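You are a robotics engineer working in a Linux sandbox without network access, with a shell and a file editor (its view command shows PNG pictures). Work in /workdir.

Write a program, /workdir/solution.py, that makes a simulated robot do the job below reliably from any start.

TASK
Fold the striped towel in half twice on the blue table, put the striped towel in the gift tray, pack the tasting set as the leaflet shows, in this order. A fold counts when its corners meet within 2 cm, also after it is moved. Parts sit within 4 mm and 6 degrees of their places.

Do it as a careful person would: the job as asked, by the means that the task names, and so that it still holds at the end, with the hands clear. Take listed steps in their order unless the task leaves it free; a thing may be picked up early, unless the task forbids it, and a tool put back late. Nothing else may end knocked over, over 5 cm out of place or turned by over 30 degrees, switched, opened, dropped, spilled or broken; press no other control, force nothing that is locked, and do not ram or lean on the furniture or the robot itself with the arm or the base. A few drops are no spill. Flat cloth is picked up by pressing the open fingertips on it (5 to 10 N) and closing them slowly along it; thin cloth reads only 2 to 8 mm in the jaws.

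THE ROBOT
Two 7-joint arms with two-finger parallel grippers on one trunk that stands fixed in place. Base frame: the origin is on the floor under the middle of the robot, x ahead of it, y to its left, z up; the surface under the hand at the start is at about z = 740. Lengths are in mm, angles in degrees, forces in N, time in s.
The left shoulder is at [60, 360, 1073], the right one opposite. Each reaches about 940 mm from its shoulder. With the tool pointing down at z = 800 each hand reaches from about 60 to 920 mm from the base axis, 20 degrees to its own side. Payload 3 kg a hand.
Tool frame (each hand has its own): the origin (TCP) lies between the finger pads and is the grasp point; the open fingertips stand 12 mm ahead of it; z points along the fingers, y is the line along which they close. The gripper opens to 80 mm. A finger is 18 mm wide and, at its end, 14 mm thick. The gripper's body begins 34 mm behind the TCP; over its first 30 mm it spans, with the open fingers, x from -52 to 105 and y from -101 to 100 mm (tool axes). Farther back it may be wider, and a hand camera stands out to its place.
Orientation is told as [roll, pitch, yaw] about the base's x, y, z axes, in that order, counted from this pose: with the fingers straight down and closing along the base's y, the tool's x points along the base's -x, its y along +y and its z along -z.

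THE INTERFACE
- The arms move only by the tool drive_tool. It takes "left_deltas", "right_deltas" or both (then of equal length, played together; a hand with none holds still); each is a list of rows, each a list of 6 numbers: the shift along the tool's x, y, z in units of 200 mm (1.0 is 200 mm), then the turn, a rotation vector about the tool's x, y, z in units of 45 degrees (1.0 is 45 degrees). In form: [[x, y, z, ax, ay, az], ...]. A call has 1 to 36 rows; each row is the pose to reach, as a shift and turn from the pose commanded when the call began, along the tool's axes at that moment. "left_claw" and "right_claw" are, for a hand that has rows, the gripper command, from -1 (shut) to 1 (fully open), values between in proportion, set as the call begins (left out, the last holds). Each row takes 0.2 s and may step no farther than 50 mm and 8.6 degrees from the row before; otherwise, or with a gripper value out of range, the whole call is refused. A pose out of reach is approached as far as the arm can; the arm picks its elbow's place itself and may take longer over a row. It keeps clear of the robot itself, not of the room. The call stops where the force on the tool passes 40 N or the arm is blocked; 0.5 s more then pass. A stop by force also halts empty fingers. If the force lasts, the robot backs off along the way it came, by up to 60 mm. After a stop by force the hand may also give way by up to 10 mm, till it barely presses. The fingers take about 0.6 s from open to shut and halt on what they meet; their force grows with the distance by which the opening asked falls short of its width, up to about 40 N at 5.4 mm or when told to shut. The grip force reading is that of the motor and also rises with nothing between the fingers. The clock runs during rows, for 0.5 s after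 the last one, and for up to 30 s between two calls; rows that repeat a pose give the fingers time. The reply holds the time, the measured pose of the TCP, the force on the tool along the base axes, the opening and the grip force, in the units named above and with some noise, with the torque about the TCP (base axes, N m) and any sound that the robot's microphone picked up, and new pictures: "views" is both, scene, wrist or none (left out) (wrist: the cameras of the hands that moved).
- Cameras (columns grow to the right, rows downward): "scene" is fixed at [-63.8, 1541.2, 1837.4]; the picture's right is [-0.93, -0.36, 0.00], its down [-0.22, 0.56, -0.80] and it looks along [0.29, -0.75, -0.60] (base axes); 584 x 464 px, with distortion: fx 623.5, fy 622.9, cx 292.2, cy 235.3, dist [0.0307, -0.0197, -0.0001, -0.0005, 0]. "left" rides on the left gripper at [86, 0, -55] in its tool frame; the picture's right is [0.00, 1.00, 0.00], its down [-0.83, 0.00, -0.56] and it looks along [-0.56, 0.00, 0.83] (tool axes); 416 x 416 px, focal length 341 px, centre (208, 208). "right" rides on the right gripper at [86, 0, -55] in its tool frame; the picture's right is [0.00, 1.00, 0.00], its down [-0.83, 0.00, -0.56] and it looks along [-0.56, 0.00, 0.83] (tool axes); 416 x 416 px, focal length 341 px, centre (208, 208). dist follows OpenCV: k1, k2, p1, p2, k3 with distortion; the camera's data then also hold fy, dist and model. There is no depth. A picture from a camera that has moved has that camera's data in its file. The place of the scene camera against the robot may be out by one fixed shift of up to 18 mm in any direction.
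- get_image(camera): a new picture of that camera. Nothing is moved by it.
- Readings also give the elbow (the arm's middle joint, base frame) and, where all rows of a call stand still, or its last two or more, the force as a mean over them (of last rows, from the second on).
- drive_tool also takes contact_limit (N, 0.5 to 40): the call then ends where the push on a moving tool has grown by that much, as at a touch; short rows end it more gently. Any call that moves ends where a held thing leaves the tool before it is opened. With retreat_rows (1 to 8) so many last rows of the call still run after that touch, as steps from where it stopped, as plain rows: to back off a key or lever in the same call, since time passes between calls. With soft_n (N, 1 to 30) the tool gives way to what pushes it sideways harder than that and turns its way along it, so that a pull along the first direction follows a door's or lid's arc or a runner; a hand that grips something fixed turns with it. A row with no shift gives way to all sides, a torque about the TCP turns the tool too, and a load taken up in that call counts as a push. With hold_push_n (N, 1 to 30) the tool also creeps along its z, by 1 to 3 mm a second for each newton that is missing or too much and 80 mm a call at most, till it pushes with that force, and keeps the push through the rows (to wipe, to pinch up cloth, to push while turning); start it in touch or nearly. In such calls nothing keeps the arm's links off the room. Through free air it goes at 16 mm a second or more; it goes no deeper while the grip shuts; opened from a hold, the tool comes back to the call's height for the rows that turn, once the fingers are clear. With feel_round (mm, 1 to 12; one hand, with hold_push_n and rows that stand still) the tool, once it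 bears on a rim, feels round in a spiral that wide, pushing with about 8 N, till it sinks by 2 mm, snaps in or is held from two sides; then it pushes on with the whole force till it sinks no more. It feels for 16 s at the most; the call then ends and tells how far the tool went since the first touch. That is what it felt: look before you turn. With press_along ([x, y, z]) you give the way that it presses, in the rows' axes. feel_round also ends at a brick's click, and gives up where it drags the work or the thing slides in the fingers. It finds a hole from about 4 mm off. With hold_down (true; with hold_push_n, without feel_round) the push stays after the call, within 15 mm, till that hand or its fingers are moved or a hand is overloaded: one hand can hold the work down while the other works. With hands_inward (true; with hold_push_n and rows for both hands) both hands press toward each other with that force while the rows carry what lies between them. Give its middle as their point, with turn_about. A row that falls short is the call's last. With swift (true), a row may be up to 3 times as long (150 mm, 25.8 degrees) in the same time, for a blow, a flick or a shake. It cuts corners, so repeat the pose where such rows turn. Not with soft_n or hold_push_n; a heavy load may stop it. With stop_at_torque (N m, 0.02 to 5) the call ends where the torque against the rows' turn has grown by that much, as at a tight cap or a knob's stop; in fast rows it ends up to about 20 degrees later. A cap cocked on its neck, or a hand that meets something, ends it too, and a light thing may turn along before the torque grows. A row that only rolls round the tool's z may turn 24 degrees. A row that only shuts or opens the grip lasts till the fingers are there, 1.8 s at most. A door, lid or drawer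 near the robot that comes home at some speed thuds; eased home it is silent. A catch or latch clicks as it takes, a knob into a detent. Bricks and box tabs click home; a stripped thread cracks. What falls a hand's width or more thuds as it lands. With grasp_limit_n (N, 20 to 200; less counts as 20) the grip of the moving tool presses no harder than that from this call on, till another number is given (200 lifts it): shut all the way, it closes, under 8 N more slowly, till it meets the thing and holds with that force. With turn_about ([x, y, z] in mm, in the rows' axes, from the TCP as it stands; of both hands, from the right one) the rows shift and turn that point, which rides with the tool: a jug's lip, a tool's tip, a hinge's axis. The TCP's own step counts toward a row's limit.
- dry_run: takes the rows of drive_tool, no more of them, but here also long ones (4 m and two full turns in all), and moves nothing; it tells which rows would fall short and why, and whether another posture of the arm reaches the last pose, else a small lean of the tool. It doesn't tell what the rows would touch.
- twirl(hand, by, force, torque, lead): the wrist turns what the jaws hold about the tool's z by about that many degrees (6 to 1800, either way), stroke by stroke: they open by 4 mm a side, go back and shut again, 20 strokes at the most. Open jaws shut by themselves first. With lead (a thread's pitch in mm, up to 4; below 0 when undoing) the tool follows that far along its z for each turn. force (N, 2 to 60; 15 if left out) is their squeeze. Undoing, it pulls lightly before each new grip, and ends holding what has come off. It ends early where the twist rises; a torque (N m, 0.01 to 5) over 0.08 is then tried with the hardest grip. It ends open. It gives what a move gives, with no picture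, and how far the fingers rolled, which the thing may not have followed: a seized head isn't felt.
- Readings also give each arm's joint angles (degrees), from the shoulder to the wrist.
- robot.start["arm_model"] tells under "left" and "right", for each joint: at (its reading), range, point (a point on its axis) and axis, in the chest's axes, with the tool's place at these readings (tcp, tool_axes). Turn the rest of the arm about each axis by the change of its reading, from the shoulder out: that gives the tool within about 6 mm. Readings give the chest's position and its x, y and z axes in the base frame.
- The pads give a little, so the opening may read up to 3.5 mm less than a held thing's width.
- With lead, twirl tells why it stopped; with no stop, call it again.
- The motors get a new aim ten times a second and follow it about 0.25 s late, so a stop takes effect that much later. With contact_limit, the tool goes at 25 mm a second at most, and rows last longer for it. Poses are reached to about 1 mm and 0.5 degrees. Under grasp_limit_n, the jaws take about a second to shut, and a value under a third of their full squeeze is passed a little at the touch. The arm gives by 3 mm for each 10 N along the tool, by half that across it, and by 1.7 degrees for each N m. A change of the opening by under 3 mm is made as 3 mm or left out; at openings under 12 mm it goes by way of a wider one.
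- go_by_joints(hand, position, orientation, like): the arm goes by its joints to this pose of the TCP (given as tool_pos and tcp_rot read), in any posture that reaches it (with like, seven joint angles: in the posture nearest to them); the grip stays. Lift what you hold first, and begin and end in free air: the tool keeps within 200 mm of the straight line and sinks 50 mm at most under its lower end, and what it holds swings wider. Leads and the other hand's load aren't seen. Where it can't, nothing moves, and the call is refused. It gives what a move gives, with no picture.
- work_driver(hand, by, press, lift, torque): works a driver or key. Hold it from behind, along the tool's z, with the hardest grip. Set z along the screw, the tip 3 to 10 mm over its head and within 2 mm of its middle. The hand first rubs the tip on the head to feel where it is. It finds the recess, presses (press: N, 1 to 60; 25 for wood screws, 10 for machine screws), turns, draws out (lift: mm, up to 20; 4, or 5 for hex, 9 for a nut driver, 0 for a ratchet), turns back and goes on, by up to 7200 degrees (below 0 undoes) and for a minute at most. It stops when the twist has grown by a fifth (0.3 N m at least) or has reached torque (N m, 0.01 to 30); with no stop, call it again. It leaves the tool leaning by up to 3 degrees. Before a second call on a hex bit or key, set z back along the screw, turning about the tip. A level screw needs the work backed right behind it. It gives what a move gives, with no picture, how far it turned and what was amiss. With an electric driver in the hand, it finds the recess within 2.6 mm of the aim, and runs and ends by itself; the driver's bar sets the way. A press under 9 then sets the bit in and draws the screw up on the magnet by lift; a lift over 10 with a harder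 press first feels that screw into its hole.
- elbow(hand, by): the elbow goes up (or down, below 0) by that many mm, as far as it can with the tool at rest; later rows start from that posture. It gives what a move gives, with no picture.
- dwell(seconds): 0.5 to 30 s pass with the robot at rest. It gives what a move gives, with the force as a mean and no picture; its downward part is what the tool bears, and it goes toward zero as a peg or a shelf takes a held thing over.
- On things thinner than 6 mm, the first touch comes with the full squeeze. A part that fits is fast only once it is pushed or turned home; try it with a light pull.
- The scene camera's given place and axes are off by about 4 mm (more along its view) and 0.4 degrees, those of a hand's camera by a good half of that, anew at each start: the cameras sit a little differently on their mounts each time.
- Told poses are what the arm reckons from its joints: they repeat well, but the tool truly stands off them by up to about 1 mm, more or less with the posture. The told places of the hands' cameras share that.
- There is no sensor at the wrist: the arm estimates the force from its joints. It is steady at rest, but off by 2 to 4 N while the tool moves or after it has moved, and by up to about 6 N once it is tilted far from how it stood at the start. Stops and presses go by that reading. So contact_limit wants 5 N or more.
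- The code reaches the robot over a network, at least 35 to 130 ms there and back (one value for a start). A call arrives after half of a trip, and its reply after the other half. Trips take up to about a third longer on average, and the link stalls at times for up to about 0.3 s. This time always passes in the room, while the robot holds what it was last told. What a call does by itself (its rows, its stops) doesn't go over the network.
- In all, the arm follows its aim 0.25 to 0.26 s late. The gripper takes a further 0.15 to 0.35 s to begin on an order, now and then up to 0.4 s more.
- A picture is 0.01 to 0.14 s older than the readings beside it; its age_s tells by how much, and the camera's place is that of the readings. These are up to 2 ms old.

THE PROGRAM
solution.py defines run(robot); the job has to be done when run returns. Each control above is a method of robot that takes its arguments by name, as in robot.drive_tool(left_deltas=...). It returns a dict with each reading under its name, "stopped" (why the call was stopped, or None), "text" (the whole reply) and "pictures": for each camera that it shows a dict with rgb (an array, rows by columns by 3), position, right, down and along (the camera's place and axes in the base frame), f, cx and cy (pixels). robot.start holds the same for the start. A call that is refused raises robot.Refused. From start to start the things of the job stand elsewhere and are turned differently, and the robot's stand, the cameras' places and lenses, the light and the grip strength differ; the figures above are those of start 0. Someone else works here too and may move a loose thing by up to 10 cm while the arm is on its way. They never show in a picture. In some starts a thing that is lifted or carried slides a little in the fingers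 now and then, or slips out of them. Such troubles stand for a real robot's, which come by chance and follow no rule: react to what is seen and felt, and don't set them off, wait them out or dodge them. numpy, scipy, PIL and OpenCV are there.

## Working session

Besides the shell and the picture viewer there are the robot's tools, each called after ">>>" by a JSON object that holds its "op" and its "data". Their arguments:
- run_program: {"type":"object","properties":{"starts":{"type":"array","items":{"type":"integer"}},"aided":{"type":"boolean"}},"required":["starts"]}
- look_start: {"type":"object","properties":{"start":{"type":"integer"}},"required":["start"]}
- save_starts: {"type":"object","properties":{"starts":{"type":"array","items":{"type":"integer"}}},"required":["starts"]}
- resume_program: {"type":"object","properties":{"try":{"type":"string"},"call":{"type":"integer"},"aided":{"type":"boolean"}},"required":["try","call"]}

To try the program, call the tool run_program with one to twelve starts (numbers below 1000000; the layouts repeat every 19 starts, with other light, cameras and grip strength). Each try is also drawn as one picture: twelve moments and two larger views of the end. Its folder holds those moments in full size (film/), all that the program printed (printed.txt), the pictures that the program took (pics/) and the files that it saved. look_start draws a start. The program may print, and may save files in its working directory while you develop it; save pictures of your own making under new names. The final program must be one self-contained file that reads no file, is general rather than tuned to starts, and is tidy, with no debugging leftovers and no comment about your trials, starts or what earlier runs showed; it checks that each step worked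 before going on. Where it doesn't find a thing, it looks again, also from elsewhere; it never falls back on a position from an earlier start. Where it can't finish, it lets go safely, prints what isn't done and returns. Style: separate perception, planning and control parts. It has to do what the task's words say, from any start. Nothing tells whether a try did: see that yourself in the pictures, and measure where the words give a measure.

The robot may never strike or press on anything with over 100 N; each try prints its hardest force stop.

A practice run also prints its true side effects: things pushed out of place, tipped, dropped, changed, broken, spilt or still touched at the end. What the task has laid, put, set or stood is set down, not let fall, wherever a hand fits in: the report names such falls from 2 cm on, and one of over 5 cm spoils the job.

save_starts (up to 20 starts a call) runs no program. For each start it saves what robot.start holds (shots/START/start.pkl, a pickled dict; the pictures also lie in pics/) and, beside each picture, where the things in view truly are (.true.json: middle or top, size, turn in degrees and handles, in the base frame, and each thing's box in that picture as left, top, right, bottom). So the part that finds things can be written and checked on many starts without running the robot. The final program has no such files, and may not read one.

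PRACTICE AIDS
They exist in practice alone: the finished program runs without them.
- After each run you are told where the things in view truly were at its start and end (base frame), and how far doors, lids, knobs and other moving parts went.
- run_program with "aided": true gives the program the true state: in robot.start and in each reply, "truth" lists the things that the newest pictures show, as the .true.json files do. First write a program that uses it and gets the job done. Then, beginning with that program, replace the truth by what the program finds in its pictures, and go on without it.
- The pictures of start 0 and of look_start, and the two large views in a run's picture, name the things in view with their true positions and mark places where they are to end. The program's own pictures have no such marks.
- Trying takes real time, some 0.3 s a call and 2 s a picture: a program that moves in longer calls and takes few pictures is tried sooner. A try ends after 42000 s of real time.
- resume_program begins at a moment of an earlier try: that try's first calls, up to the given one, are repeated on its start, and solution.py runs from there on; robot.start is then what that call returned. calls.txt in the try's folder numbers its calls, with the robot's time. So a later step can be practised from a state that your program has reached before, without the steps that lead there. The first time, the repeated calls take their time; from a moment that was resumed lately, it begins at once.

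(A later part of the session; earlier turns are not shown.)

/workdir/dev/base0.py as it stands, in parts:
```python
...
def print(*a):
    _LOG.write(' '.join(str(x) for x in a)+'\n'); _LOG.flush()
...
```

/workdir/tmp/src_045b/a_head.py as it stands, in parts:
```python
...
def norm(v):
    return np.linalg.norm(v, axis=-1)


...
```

>>> {"op": "run_program", "data": {"starts": [209,210,211,212,213,214,215,216,217,218]}}

```text
start 209: the program ran to its end; ended at 608 s after 297 calls; force stops 0; side effects: none; picture: runs/045_start209/film.png
truly, at the start (base frame, mm): striped towel middle [460.0, 10.0, 741.0], its own corners [[311.0, 206.0, 741.0], [313.0, -188.0, 742.0], [610.0, -187.0, 741.0], [608.0, 208.0, 741.0]], 98% lying open; blue table top [590.0, 10.0, 740.0], turned -90.0 degrees; gift tray top [540.0, -321.0, 745.0], turned 102.0 degrees; gift tray middle [506.0, -329.0, 752.0], turned 102.0 degrees; tea caddy middle [565.0, 345.0, 772.0], turned -120.0 degrees; tea caddy middle [402.0, 288.0, 772.0], turned -98.0 degrees; tasting cup middle [651.0, 464.0, 765.0], turned -124.0 degrees; cup infuser middle [612.0, 256.0, 760.0], turned 102.0 degrees; cup lid middle [485.0, 499.0, 752.0], turned 132.0 degrees; caddy lid middle [407.0, 363.0, 749.0], turned -93.0 degrees; caddy lid middle [310.0, 261.0, 749.0], turned -114.0 degrees; leaflet middle [809.0, 56.0, 873.0], turned -92.0 degrees; samples carton middle [825.0, -430.0, 805.0], turned -93.0 degrees
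truly, at the end (base frame, mm): striped towel middle [537.0, -322.0, 749.0], its own corners [[430.0, -264.0, 749.0], [432.0, -270.0, 754.0], [433.0, -265.0, 746.0], [432.0, -263.0, 748.0]], 26% lying open; blue table top [590.0, 10.0, 740.0], turned -90.0 degrees; gift tray top [540.0, -321.0, 745.0], turned 102.0 degrees; gift tray middle [507.0, -328.0, 752.0], turned 102.0 degrees; tea caddy middle [398.0, -420.0, 777.0], turned 73.0 degrees; tea caddy middle [371.0, -291.0, 777.0], turned -92.0 degrees; tasting cup middle [384.0, -355.0, 770.0], turned -132.0 degrees; cup infuser middle [384.0, -356.0, 781.0], turned 114.0 degrees; cup lid middle [384.0, -355.0, 807.0], turned 105.0 degrees; caddy lid middle [398.0, -420.0, 803.0], turned 77.0 degrees; caddy lid middle [371.0, -291.0, 803.0], turned -115.0 degrees
Trying again: the red caddy is not where it should be.
Trying again: stopped in row 7 (left hand): the held thing left the tool.

start 210: the program ran to its end; ended at 655 s after 335 calls; force stops 0; side effects: none; picture: runs/045_start210/film.png
truly, at the start (base frame, mm): striped towel middle [460.0, -140.0, 741.0], its own corners [[311.0, 56.0, 741.0], [313.0, -338.0, 742.0], [610.0, -337.0, 741.0], [608.0, 58.0, 741.0]], 98% lying open; blue table top [590.0, -140.0, 740.0], turned -90.0 degrees; gift tray top [569.0, -482.0, 745.0], turned 96.0 degrees; gift tray middle [535.0, -485.0, 752.0], turned 96.0 degrees; tea caddy middle [594.0, 139.0, 772.0], turned -131.0 degrees; tea caddy middle [678.0, 169.0, 772.0], turned 79.0 degrees; tasting cup middle [502.0, 146.0, 765.0], turned 145.0 degrees; cup infuser middle [336.0, 120.0, 760.0], turned 87.0 degrees; cup lid middle [479.0, 307.0, 752.0], turned 155.0 degrees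; caddy lid middle [410.0, 215.0, 749.0], turned -90.0 degrees; caddy lid middle [417.0, 137.0, 749.0], turned -88.0 degrees; leaflet middle [814.0, -119.0, 873.0], turned -91.0 degrees
truly, at the end (base frame, mm): striped towel middle [564.0, -476.0, 749.0], its own corners [[465.0, -405.0, 749.0], [465.0, -415.0, 751.0], [467.0, -407.0, 746.0], [466.0, -406.0, 748.0]], 25% lying open; blue table top [590.0, -140.0, 740.0], turned -90.0 degrees; gift tray top [569.0, -482.0, 745.0], turned 96.0 degrees; gift tray middle [535.0, -485.0, 752.0], turned 96.0 degrees; tea caddy middle [418.0, -564.0, 777.0], turned -105.0 degrees; tea caddy middle [405.0, -433.0, 777.0], turned -73.0 degrees; tasting cup middle [410.0, -498.0, 770.0], turned 1.0 degrees; cup infuser middle [409.0, -498.0, 781.0], turned -47.0 degrees; cup lid middle [409.0, -497.0, 807.0], turned -19.0 degrees; caddy lid middle [418.0, -564.0, 803.0], turned -75.0 degrees; caddy lid middle [405.0, -433.0, 803.0], turned 107.0 degrees; gummed tape dispenser feed button middle [589.0, 705.0, 885.0], slid to -0.0 (shut 0.0, open 4.0)
truly, parts that move: gummed tape dispenser feed button slides from 0 (shut) to 4 (open) mm: -0 at the start, -0 to -0 on the way, -0 at the end

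start 211: the program ran to its end; ended at 555 s after 280 calls; force stops 0; side effects: none; picture: runs/045_start211/film.png
truly, at the start (base frame, mm): striped towel middle [543.0, 77.0, 741.0], its own corners [[394.0, 273.0, 741.0], [397.0, -121.0, 742.0], [693.0, -120.0, 741.0], [691.0, 275.0, 741.0]], 98% lying open; blue table top [690.0, 60.0, 740.0], turned -90.0 degrees; gift tray top [589.0, -309.0, 745.0], turned 82.0 degrees; gift tray middle [555.0, -304.0, 752.0], turned 82.0 degrees; tea caddy middle [617.0, 554.0, 772.0], turned 28.0 degrees; tea caddy middle [761.0, 227.0, 772.0], turned 46.0 degrees; tasting cup middle [635.0, 384.0, 765.0], turned 33.0 degrees; cup infuser middle [739.0, 389.0, 760.0], turned -13.0 degrees; cup lid middle [530.0, 530.0, 752.0], turned -148.0 degrees; caddy lid middle [540.0, 430.0, 749.0], turned -70.0 degrees; caddy lid middle [517.0, 330.0, 749.0], turned -98.0 degrees; samples carton middle [925.0, -380.0, 805.0], turned -93.0 degrees
truly, at the end (base frame, mm): striped towel middle [587.0, -302.0, 750.0], its own corners [[515.0, -204.0, 748.0], [516.0, -210.0, 753.0], [512.0, -208.0, 746.0], [512.0, -207.0, 748.0]], 25% lying open; blue table top [690.0, 60.0, 740.0], turned -90.0 degrees; gift tray top [589.0, -309.0, 745.0], turned 82.0 degrees; gift tray middle [556.0, -304.0, 752.0], turned 82.0 degrees; tea caddy middle [422.0, -351.0, 777.0], turned 1.0 degrees; tea caddy middle [439.0, -222.0, 777.0], turned -42.0 degrees; tasting cup middle [430.0, -286.0, 770.0], turned 27.0 degrees; cup infuser middle [430.0, -286.0, 781.0], turned -20.0 degrees; cup lid middle [430.0, -286.0, 807.0], turned 180.0 degrees; caddy lid middle [422.0, -351.0, 803.0], turned -88.0 degrees; caddy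 lid middle [439.0, -222.0, 803.0], turned -172.0 degrees
truly, parts that move: gummed tape dispenser feed button slides from 0 (shut) to 4 (open) mm: -0 at the start, -0 to -0 on the way, -0 at the end; gummed tape dispenser power switch turns from 0 (shut) to 70 (open) degrees: 70 at the start, 70 to 70 on the way, 70 at the end
Trying again: the green caddy is not where it should be.

start 212: the program ran to its end; ended at 745 s after 361 calls; force stops 0; side effects: none; picture: runs/045_start212/film.png
truly, at the start (base frame, mm): striped towel middle [510.0, -90.0, 741.0], its own corners [[361.0, 106.0, 741.0], [363.0, -288.0, 742.0], [660.0, -287.0, 741.0], [658.0, 108.0, 741.0]], 98% lying open; blue table top [640.0, -90.0, 740.0], turned -90.0 degrees; gift tray top [531.0, -505.0, 745.0], turned -107.0 degrees; gift tray middle [563.0, -515.0, 752.0], turned -107.0 degrees; tea caddy middle [681.0, 223.0, 772.0], turned 96.0 degrees; tea caddy middle [605.0, 367.0, 772.0], turned 143.0 degrees; tasting cup middle [552.0, 183.0, 765.0], turned 32.0 degrees; cup infuser middle [382.0, 297.0, 760.0], turned 85.0 degrees; cup lid middle [706.0, 382.0, 752.0], turned 126.0 degrees; caddy lid middle [506.0, 289.0, 749.0], turned -94.0 degrees; caddy lid middle [466.0, 153.0, 749.0], turned -107.0 degrees; leaflet middle [861.0, -34.0, 873.0], turned -89.0 degrees; samples carton middle [875.0, -530.0, 805.0], turned -93.0 degrees
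truly, at the end (base frame, mm): striped towel middle [523.0, -513.0, 749.0], its own corners [[447.0, -418.0, 749.0], [444.0, -427.0, 752.0], [448.0, -420.0, 746.0], [448.0, -420.0, 748.0]], 26% lying open; blue table top [640.0, -90.0, 740.0], turned -90.0 degrees; gift tray top [531.0, -505.0, 745.0], turned -107.0 degrees; gift tray middle [563.0, -515.0, 752.0], turned -107.0 degrees; tea caddy middle [704.0, -491.0, 777.0], turned 45.0 degrees; tea caddy middle [665.0, -615.0, 777.0], turned 169.0 degrees; tasting cup middle [684.0, -554.0, 770.0], turned 55.0 degrees; cup infuser middle [684.0, -554.0, 781.0], turned -123.0 degrees; cup lid middle [685.0, -554.0, 807.0], turned 61.0 degrees; caddy lid middle [704.0, -491.0, 803.0], turned -163.0 degrees; caddy lid middle [665.0, -615.0, 803.0], turned -126.0 degrees
truly, parts that move: gummed tape dispenser power switch turns from 0 (shut) to 70 (open) degrees: 70 at the start, 70 to 70 on the way, 70 at the end
Trying again: stopped in row 7 (right hand): the held thing left the tool.
Trying again: stopped in row 6 (right hand): the held thing left the tool.
Trying again: stopped in row 5 (left hand): the held thing left the tool.
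Trying again: the infuser is not where it should be.

start 213: the program ran to its end; ended at 635 s after 316 calls; force stops 0; side effects: none; picture: runs/045_start213/film.png
truly, at the start (base frame, mm): striped towel middle [505.0, -68.0, 741.0], its own corners [[346.0, 121.0, 741.0], [368.0, -273.0, 742.0], [664.0, -257.0, 741.0], [643.0, 136.0, 744.0]], 100% lying open; blue table top [690.0, -90.0, 740.0], turned -90.0 degrees; gift tray top [621.0, -470.0, 745.0], turned 68.0 degrees; gift tray middle [590.0, -457.0, 752.0], turned 68.0 degrees; tea caddy middle [648.0, 158.0, 772.0], turned -125.0 degrees; tea caddy middle [740.0, 321.0, 772.0], turned 109.0 degrees; tasting cup middle [838.0, 192.0, 765.0], turned 115.0 degrees; cup infuser middle [656.0, 290.0, 760.0], turned -70.0 degrees; cup lid middle [568.0, 438.0, 752.0], turned -112.0 degrees; caddy lid middle [508.0, 283.0, 749.0], turned -110.0 degrees; caddy lid middle [521.0, 174.0, 749.0], turned -105.0 degrees
truly, at the end (base frame, mm): striped towel middle [625.0, -472.0, 750.0], its own corners [[573.0, -357.0, 747.0], [567.0, -371.0, 752.0], [573.0, -367.0, 746.0], [569.0, -371.0, 747.0]], 26% lying open; gift tray top [622.0, -470.0, 745.0], turned 68.0 degrees; gift tray middle [590.0, -457.0, 752.0], turned 68.0 degrees; tea caddy middle [450.0, -472.0, 777.0], turned -136.0 degrees; tea caddy middle [500.0, -349.0, 777.0], turned 90.0 degrees; tasting cup middle [475.0, -409.0, 770.0], turned 119.0 degrees; cup infuser middle [475.0, -409.0, 781.0], turned -86.0 degrees; cup lid middle [476.0, -408.0, 807.0], turned -146.0 degrees; caddy lid middle [450.0, -472.0, 803.0], turned -131.0 degrees; caddy lid middle [500.0, -349.0, 803.0], turned -107.0 degrees
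Trying again: the green caddy is not where it should be.

start 214: the program ran to its end; ended at 648 s after 314 calls; force stops 0; side effects: none; picture: runs/045_start214/film.png
truly, at the start (base frame, mm): striped towel middle [474.0, 38.0, 741.0], its own corners [[324.0, 233.0, 741.0], [329.0, -161.0, 742.0], [625.0, -158.0, 741.0], [620.0, 237.0, 741.0]], 100% lying open; blue table top [590.0, 10.0, 740.0], turned -90.0 degrees; gift tray top [464.0, -413.0, 745.0], turned 13.0 degrees; gift tray middle [456.0, -379.0, 752.0], turned 13.0 degrees; tea caddy middle [704.0, 325.0, 772.0], turned 44.0 degrees; tea caddy middle [341.0, 479.0, 772.0], turned 10.0 degrees; tasting cup middle [553.0, 326.0, 765.0], turned -46.0 degrees; cup infuser middle [634.0, 477.0, 760.0], turned -109.0 degrees; cup lid middle [517.0, 471.0, 752.0], turned 14.0 degrees; caddy lid middle [438.0, 369.0, 749.0], turned -83.0 degrees; caddy lid middle [405.0, 253.0, 749.0], turned -80.0 degrees; leaflet middle [773.0, -5.0, 873.0], turned -89.0 degrees; samples carton middle [825.0, -430.0, 805.0], turned -93.0 degrees
truly, at the end (base frame, mm): striped towel middle [469.0, -414.0, 748.0], its own corners [[533.0, -310.0, 749.0], [525.0, -312.0, 753.0], [530.0, -311.0, 746.0], [532.0, -311.0, 748.0]], 26% lying open; blue table top [590.0, 10.0, 740.0], turned -90.0 degrees; gift tray top [464.0, -411.0, 745.0], turned 12.0 degrees; gift tray middle [457.0, -377.0, 752.0], turned 12.0 degrees; tea caddy middle [367.0, -270.0, 777.0], turned -21.0 degrees; tea caddy middle [496.0, -241.0, 777.0], turned -101.0 degrees; tasting cup middle [430.0, -254.0, 770.0], turned -120.0 degrees; cup infuser middle [430.0, -254.0, 781.0], turned 162.0 degrees; cup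 lid middle [431.0, -253.0, 807.0], turned -82.0 degrees; caddy lid middle [367.0, -270.0, 803.0], turned -177.0 degrees; caddy lid middle [496.0, -241.0, 803.0], turned -152.0 degrees
Trying again: stopped in row 10 (right hand): the held thing left the tool.

start 215: the program ran to its end; ended at 554 s after 291 calls; force stops 0; side effects: none; picture: runs/045_start215/film.png
truly, at the start (base frame, mm): striped towel middle [550.0, -78.0, 741.0], its own corners [[409.0, 124.0, 741.0], [396.0, -270.0, 742.0], [692.0, -281.0, 741.0], [706.0, 114.0, 741.0]], 99% lying open; blue table top [690.0, -90.0, 740.0], turned -90.0 degrees; gift tray top [614.0, -442.0, 745.0], turned 175.0 degrees; gift tray middle [611.0, -476.0, 752.0], turned 175.0 degrees; tea caddy middle [688.0, 319.0, 772.0], turned 148.0 degrees; tea caddy middle [731.0, 169.0, 772.0], turned 85.0 degrees; tasting cup middle [617.0, 225.0, 765.0], turned 20.0 degrees; cup infuser middle [557.0, 390.0, 760.0], turned -173.0 degrees; cup lid middle [779.0, 264.0, 752.0], turned -161.0 degrees; caddy lid middle [514.0, 283.0, 749.0], turned -107.0 degrees; caddy lid middle [525.0, 195.0, 749.0], turned -95.0 degrees
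truly, at the end (base frame, mm): striped towel middle [603.0, -433.0, 749.0], its own corners [[675.0, -335.0, 749.0], [667.0, -335.0, 751.0], [673.0, -335.0, 746.0], [673.0, -335.0, 748.0]], 26% lying open; blue table top [690.0, -90.0, 740.0], turned -90.0 degrees; gift tray top [614.0, -442.0, 745.0], turned 175.0 degrees; gift tray middle [611.0, -476.0, 752.0], turned 175.0 degrees; tea caddy middle [666.0, -608.0, 777.0], turned 64.0 degrees; tea caddy middle [536.0, -598.0, 777.0], turned 8.0 degrees; tasting cup middle [600.0, -602.0, 770.0], turned -56.0 degrees; cup infuser middle [600.0, -602.0, 781.0], turned 90.0 degrees; cup lid middle [600.0, -603.0, 807.0], turned 116.0 degrees; caddy lid middle [666.0, -608.0, 803.0], turned 156.0 degrees; caddy lid middle [536.0, -598.0, 803.0], turned -175.0 degrees; gummed tape dispenser feed button middle [688.0, 755.0, 885.0], slid to -0.0 (shut 0.0, open 4.0)
truly, parts that move: gummed tape dispenser feed button slides from 0 (shut) to 4 (open) mm: -0 at the start, -0 to -0 on the way, -0 at the end

start 216: the program ran to its end; ended at 708 s after 352 calls; force stops 1, the hardest at 40 N; side effects: none; picture: runs/045_start216/film.png
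truly, at the start (base frame, mm): striped towel middle [510.0, -40.0, 741.0], its own corners [[361.0, 156.0, 741.0], [363.0, -238.0, 742.0], [660.0, -237.0, 741.0], [658.0, 158.0, 741.0]], 98% lying open; blue table top [640.0, -40.0, 740.0], turned -90.0 degrees; gift tray top [487.0, -448.0, 745.0], turned -3.0 degrees; gift tray middle [489.0, -414.0, 752.0], turned -3.0 degrees; tea caddy middle [756.0, 239.0, 772.0], turned 131.0 degrees; tea caddy middle [406.0, 446.0, 772.0], turned 97.0 degrees; tasting cup middle [369.0, 287.0, 765.0], turned -177.0 degrees; cup infuser middle [614.0, 254.0, 760.0], turned 91.0 degrees; cup lid middle [839.0, 297.0, 752.0], turned -2.0 degrees; caddy lid middle [505.0, 350.0, 749.0], turned -94.0 degrees; caddy lid middle [455.0, 198.0, 749.0], turned -71.0 degrees; leaflet middle [857.0, -82.0, 873.0], turned -86.0 degrees
truly, at the end (base frame, mm): striped towel middle [484.0, -445.0, 748.0], its own corners [[570.0, -359.0, 749.0], [562.0, -359.0, 752.0], [566.0, -357.0, 746.0], [568.0, -358.0, 748.0]], 26% lying open; blue table top [640.0, -40.0, 740.0], turned -90.0 degrees; gift tray top [487.0, -448.0, 745.0], turned -3.0 degrees; gift tray middle [489.0, -414.0, 752.0], turned -3.0 degrees; tea caddy middle [430.0, -283.0, 777.0], turned 57.0 degrees; tea caddy middle [562.0, -291.0, 777.0], turned -115.0 degrees; tasting cup middle [496.0, -287.0, 770.0], turned 80.0 degrees; cup infuser middle [496.0, -286.0, 781.0], turned 16.0 degrees; cup lid middle [497.0, -285.0, 807.0], turned -81.0 degrees; caddy lid middle [430.0, -283.0, 803.0], turned 176.0 degrees; caddy lid middle [562.0, -291.0, 803.0], turned -151.0 degrees; gummed tape dispenser feed button middle [638.0, 805.0, 885.0], slid to -0.0 (shut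 0.0, open 4.0)
truly, parts that move: gummed tape dispenser feed button slides from 0 (shut) to 4 (open) mm: -0 at the start, -0 to -0 on the way, -0 at the end
Trying again: stopped in row 16 (right hand): the held thing left the tool.
Trying again: stopped in row 11 (left hand): the force on the tool passed its limit at 40 N (the readings are from after the stop).

start 217: the program ran to its end; ended at 575 s after 293 calls; force stops 0; side effects: none; picture: runs/045_start217/film.png
truly, at the start (base frame, mm): striped towel middle [477.0, 18.0, 741.0], its own corners [[335.0, 219.0, 741.0], [324.0, -175.0, 742.0], [620.0, -184.0, 741.0], [632.0, 211.0, 741.0]], 100% lying open; blue table top [640.0, 10.0, 740.0], turned -90.0 degrees; gift tray top [589.0, -349.0, 745.0], turned 161.0 degrees; gift tray middle [578.0, -381.0, 752.0], turned 161.0 degrees; tea caddy middle [467.0, 522.0, 772.0], turned -82.0 degrees; tea caddy middle [739.0, 451.0, 772.0], turned 6.0 degrees; tasting cup middle [534.0, 423.0, 765.0], turned 84.0 degrees; cup infuser middle [724.0, 305.0, 760.0], turned 120.0 degrees; cup lid middle [366.0, 265.0, 752.0], turned -17.0 degrees; caddy lid middle [410.0, 359.0, 749.0], turned -104.0 degrees; caddy lid middle [563.0, 264.0, 749.0], turned -72.0 degrees; leaflet middle [864.0, 36.0, 873.0], turned -93.0 degrees; samples carton middle [875.0, -430.0, 805.0], turned -93.0 degrees
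truly, at the end (base frame, mm): striped towel middle [595.0, -344.0, 749.0], its own corners [[489.0, -403.0, 749.0], [498.0, -406.0, 751.0], [490.0, -405.0, 746.0], [489.0, -405.0, 748.0]], 26% lying open; blue table top [640.0, 10.0, 740.0], turned -90.0 degrees; gift tray top [589.0, -349.0, 745.0], turned 161.0 degrees; gift tray middle [578.0, -381.0, 752.0], turned 161.0 degrees; tea caddy middle [599.0, -521.0, 777.0], turned 140.0 degrees; tea caddy middle [474.0, -480.0, 777.0], turned -104.0 degrees; tasting cup middle [537.0, -500.0, 770.0], turned -28.0 degrees; cup infuser middle [537.0, -500.0, 781.0], turned 23.0 degrees; cup lid middle [538.0, -501.0, 807.0], turned -132.0 degrees; caddy lid middle [599.0, -521.0, 803.0], turned 133.0 degrees; caddy lid middle [474.0, -480.0, 803.0], turned -166.0 degrees
Trying again: the cup is not where it should be.

start 218: the program ran to its end; ended at 620 s after 301 calls; force stops 0; side effects: none; picture: runs/045_start218/film.png
truly, at the start (base frame, mm): striped towel middle [510.0, 10.0, 741.0], its own corners [[361.0, 206.0, 741.0], [363.0, -188.0, 742.0], [660.0, -187.0, 741.0], [658.0, 208.0, 741.0]], 98% lying open; blue table top [640.0, 10.0, 740.0], turned -90.0 degrees; gift tray top [538.0, -367.0, 745.0], turned -87.0 degrees; gift tray middle [572.0, -365.0, 752.0], turned -87.0 degrees; tea caddy middle [561.0, 301.0, 772.0], turned 159.0 degrees; tea caddy middle [667.0, 430.0, 772.0], turned 61.0 degrees; tasting cup middle [654.0, 307.0, 765.0], turned 111.0 degrees; cup infuser middle [372.0, 396.0, 760.0], turned 171.0 degrees; cup lid middle [535.0, 427.0, 752.0], turned 172.0 degrees; caddy lid middle [449.0, 398.0, 749.0], turned -87.0 degrees; caddy lid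 middle [423.0, 310.0, 749.0], turned -94.0 degrees; leaflet middle [813.0, 10.0, 873.0], turned -100.0 degrees; samples carton middle [875.0, -430.0, 805.0], turned -93.0 degrees
truly, at the end (base frame, mm): striped towel middle [533.0, -374.0, 749.0], its own corners [[434.0, -305.0, 749.0], [434.0, -312.0, 752.0], [433.0, -307.0, 746.0], [433.0, -306.0, 748.0]], 25% lying open; blue table top [640.0, 10.0, 740.0], turned -90.0 degrees; gift tray top [539.0, -367.0, 745.0], turned -87.0 degrees; gift tray middle [573.0, -365.0, 752.0], turned -87.0 degrees; tea caddy middle [697.0, -292.0, 777.0], turned 20.0 degrees; tea caddy middle [704.0, -425.0, 777.0], turned 110.0 degrees; tasting cup middle [699.0, -357.0, 770.0], turned -161.0 degrees; cup infuser middle [698.0, -357.0, 781.0], turned 175.0 degrees; cup lid middle [698.0, -356.0, 807.0], turned -162.0 degrees; caddy lid middle [697.0, -292.0, 803.0], turned 112.0 degrees; caddy lid middle [704.0, -425.0, 803.0], turned -59.0 degrees
truly, parts that move: gummed tape dispenser feed button slides from 0 (shut) to 4 (open) mm: -0 at the start, -0 to -0 on the way, -0 at the end
Trying again: the red caddy is not where it should be.
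```

```bash
cd /workdir; ls runs/045_start216; head -c 1500 runs/045_start216/printed.txt; cat > dev/judge.py <<'E'
import numpy as np,itertools,sys
def judge(name,corners,tray,yaw,parts):
    c=np.array(corners,float); spread=max(np.linalg.norm(a-b) for a,b in itertools.combinations(c,2))
    P=np.array(parts,float); t=np.array(tray,float); best=None
    for dy in np.arange(-.5,.51,.1):
        a=np.radians(yaw+dy); row=np.array([np.cos(a),np.sin(a)]); up=np.array([-row[1],row[0]])
        H=np.array([t+126*up+k*65.6*row for k in(-1,1,0,0,0,-1,1)])
        e=np.linalg.norm(P-H,axis=1)
        if best is None or (e**2).sum()<(best**2).sum(): best=e
    print(name,'corner spread %.0f'%spread,'part errors',best.round(1))
E
python3 - <<'E'
exec(open('/workdir/dev/judge.py').read())
judge(209,[[430,-264,749],[432,-270,754],[433,-265,746],[432,-263,748]],[507,-328],102,[[398,-420],[371,-291],[384,-355],[384,-356],[384,-355],[398,-420],[371,-291]])
judge(210,[[465,-405,749],[465,-415,751],[467,-407,746],[466,-406,748]],[535,-485],96,[[418,-564],[405,-433],[410,-498],[409,-498],[409,-497],[418,-564],[405,-433]])
judge(211,[[515,-204,748],[516,-210,753],[512,-208,746],[512,-207,748]],[556,-304],82,[[422,-351],[439,-222],[430,-286],[430,-286],[430,-286],[422,-351],[439,-222]])
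judge(212,[[447,-418,749],[444,-427,752],[448,-420,746],[448,-420,748]],[563,-515],-107,[[704,-491],[665,-615],[684,-554],[684,-554],[685,-554],[704,-491],[665,-615]])
judge(213,[[573,-357,747],[567,-371,752],[573,-367,746],[569,-371,747]],[590,-457],68,[[450,-472],[500,-349],[475,-409],[475,-409],[476,-408],[450,-472],[500,-349]])
judge(214,[[533,-310,749],[525,-312,753],[530,-311,746],[532,-311,748]],[457,-377],12,[[367,-270],[496,-241],[430,-254],[430,-254],[431,-253],[367,-270],[496,-241]])
judge(215,[[675,-335,749],[667,-335,751],[673,-335,746],[673,-335,748]],[611,-476],175,[[666,-608],[536,-598],[600,-602],[600,-602],[600,-603],[666,-608],[536,-598]])
judge(216,[[570,-359,749],[562,-359,752],[566,-357,746],[568,-358,748]],[489,-414],-3,[[430,-283],[562,-291],[496,-287],[496,-286],[497,-285],[430,-283],[562,-291]])
judge(217,[[489,-403,749],[498,-406,751],[490,-405,746],[489,-405,748]],[578,-381],161,[[599,-521],[474,-480],[537,-500],[537,-500],[538,-501],[599,-521],[474,-480]])
judge(218,[[434,-305,749],[434,-312,752],[433,-307,746],[433,-306,748]],[573,-365],-87,[[697,-292],[704,-425],[699,-357],[698,-357],[698,-356],[697,-292],[704,-425]])
E
grep -n -B8 -A12 "passed its limit" runs/045_start216/calls.txt | cut -c1-260; tail -3 runs/045_start216/calls.txt | cut -c1-300
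```

```text
calls.txt
film
film.png
pics
printed.txt
solution.py
Trying again: stopped in row 16 (right hand): the held thing left the tool.
Trying again: stopped in row 11 (left hand): the force on the tool passed its limit at 40 N (the readings are from after the stop).
209 corner spread 9 part errors [0.7 1.2 0.3 0.7 0.3 0.7 1.2]
210 corner spread 10 part errors [1.6 2.2 0.4 0.7 1.4 1.6 2.2]
211 corner spread 8 part errors [0.4 1.4 1.3 1.3 1.3 0.4 1.4]
212 corner spread 10 part errors [1.3 1.6 1.4 1.4 2.1 1.3 1.6]
213 corner spread 16 part errors [2.6 1.8 1.6 1.6 2.8 2.6 1.8]
214 corner spread 9 part errors [2.5 1.6 0.6 0.6 0.9 2.5 1.6]
215 corner spread 8 part errors [1.  1.9 0.8 0.8 1.6 1.  1.9]
216 corner spread 9 part errors [1.6 1.  1.2 2.2 3.3 1.6 1. ]
217 corner spread 10 part errors [0.5 1.5 0.3 0.3 1.1 0.5 1.5]
218 corner spread 8 part errors [2.  2.3 0.8 1.1 1.9 2.  2.3]
350 704.7 s drive_tool
351 706.1 s drive_tool
352 708.3 s drive_tool
```

View /workdir/runs/045_start216/film.png

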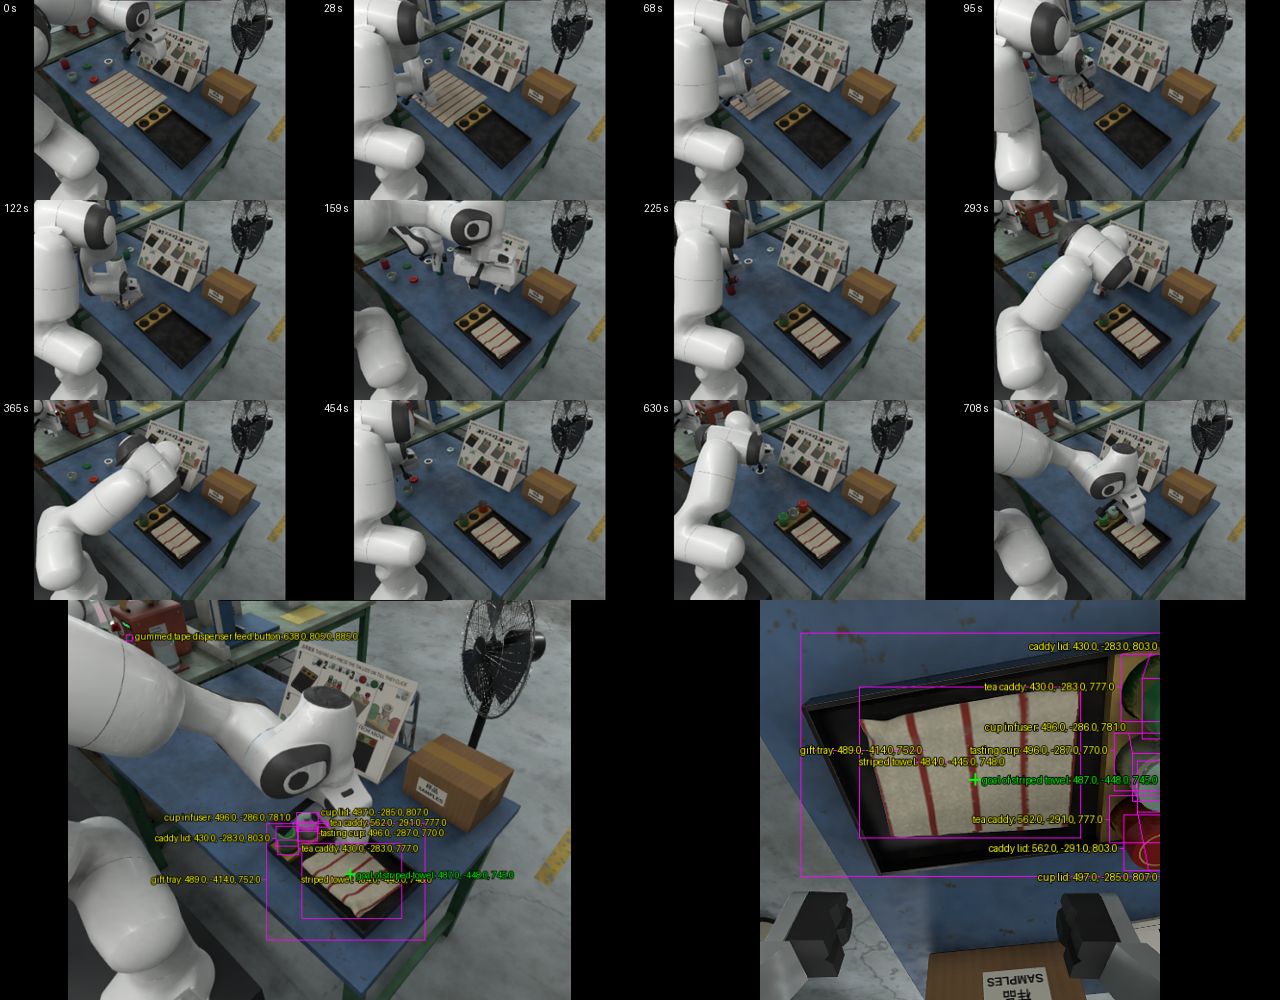

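```bash
cd /workdir; grep -v "drive_tool$" runs/045_start216/calls.txt | cut -c1-200 | head -40; ls runs/045_start216/pics | wc -l; ls runs/045_start216/pics | grep png | tr '\n' ' '
```

```text
49 115.6 s go_by_joints
51 119.4 s go_by_joints
137 302.6 s go_by_joints
141 310.8 s go_by_joints
163 379.9 s go_by_joints
167 388.1 s go_by_joints
178
000_left.png 000_right.png 000_scene.png 002_left.png 002_right.png 005_left.png 005_right.png 007_left.png 007_right.png 011_left.png 011_right.png 033_left.png 033_right.png 042_left.png 042_right.png 055_left.png 055_right.png 063_left.png 063_right.png 081_right.png 084_left.png 086_left.png 092_left.png 099_right.png 101_right.png 107_right.png 115_right.png 117_left.png 119_left.png 125_left.png 132_right.png 135_right.png 145_right.png 147_right.png 150_right.png 152_right.png 154_right.png 157_right.png 159_right.png 171_right.png 176_right.png 179_right.png 181_right.png 183_right.png 187_right.png 189_right.png 201_right.png 206_right.png 208_right.png 210_right.png 216_right.png 223_right.png 225_left.png 228_left.png 233_left.png 240_right.png 242_right.png 247_right.png 254_right.png 257_left.png 259_left.png 264_left.png 270_right.png 272_right.png 278_right.png 290_right.png 293_left.png 295_left.png 300_left.png 304_left.png 315_right.png 317_right.png 322_right.png 335_right.png 337_left.png 339_left.png 344_left.png 350_right.png 353_right.png 358_right.png 365_right.png 367_left.png 369_left.png 375_left.png 381_right.png 383_right.png 388_right.png 396_right.png 398_right.png 
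```

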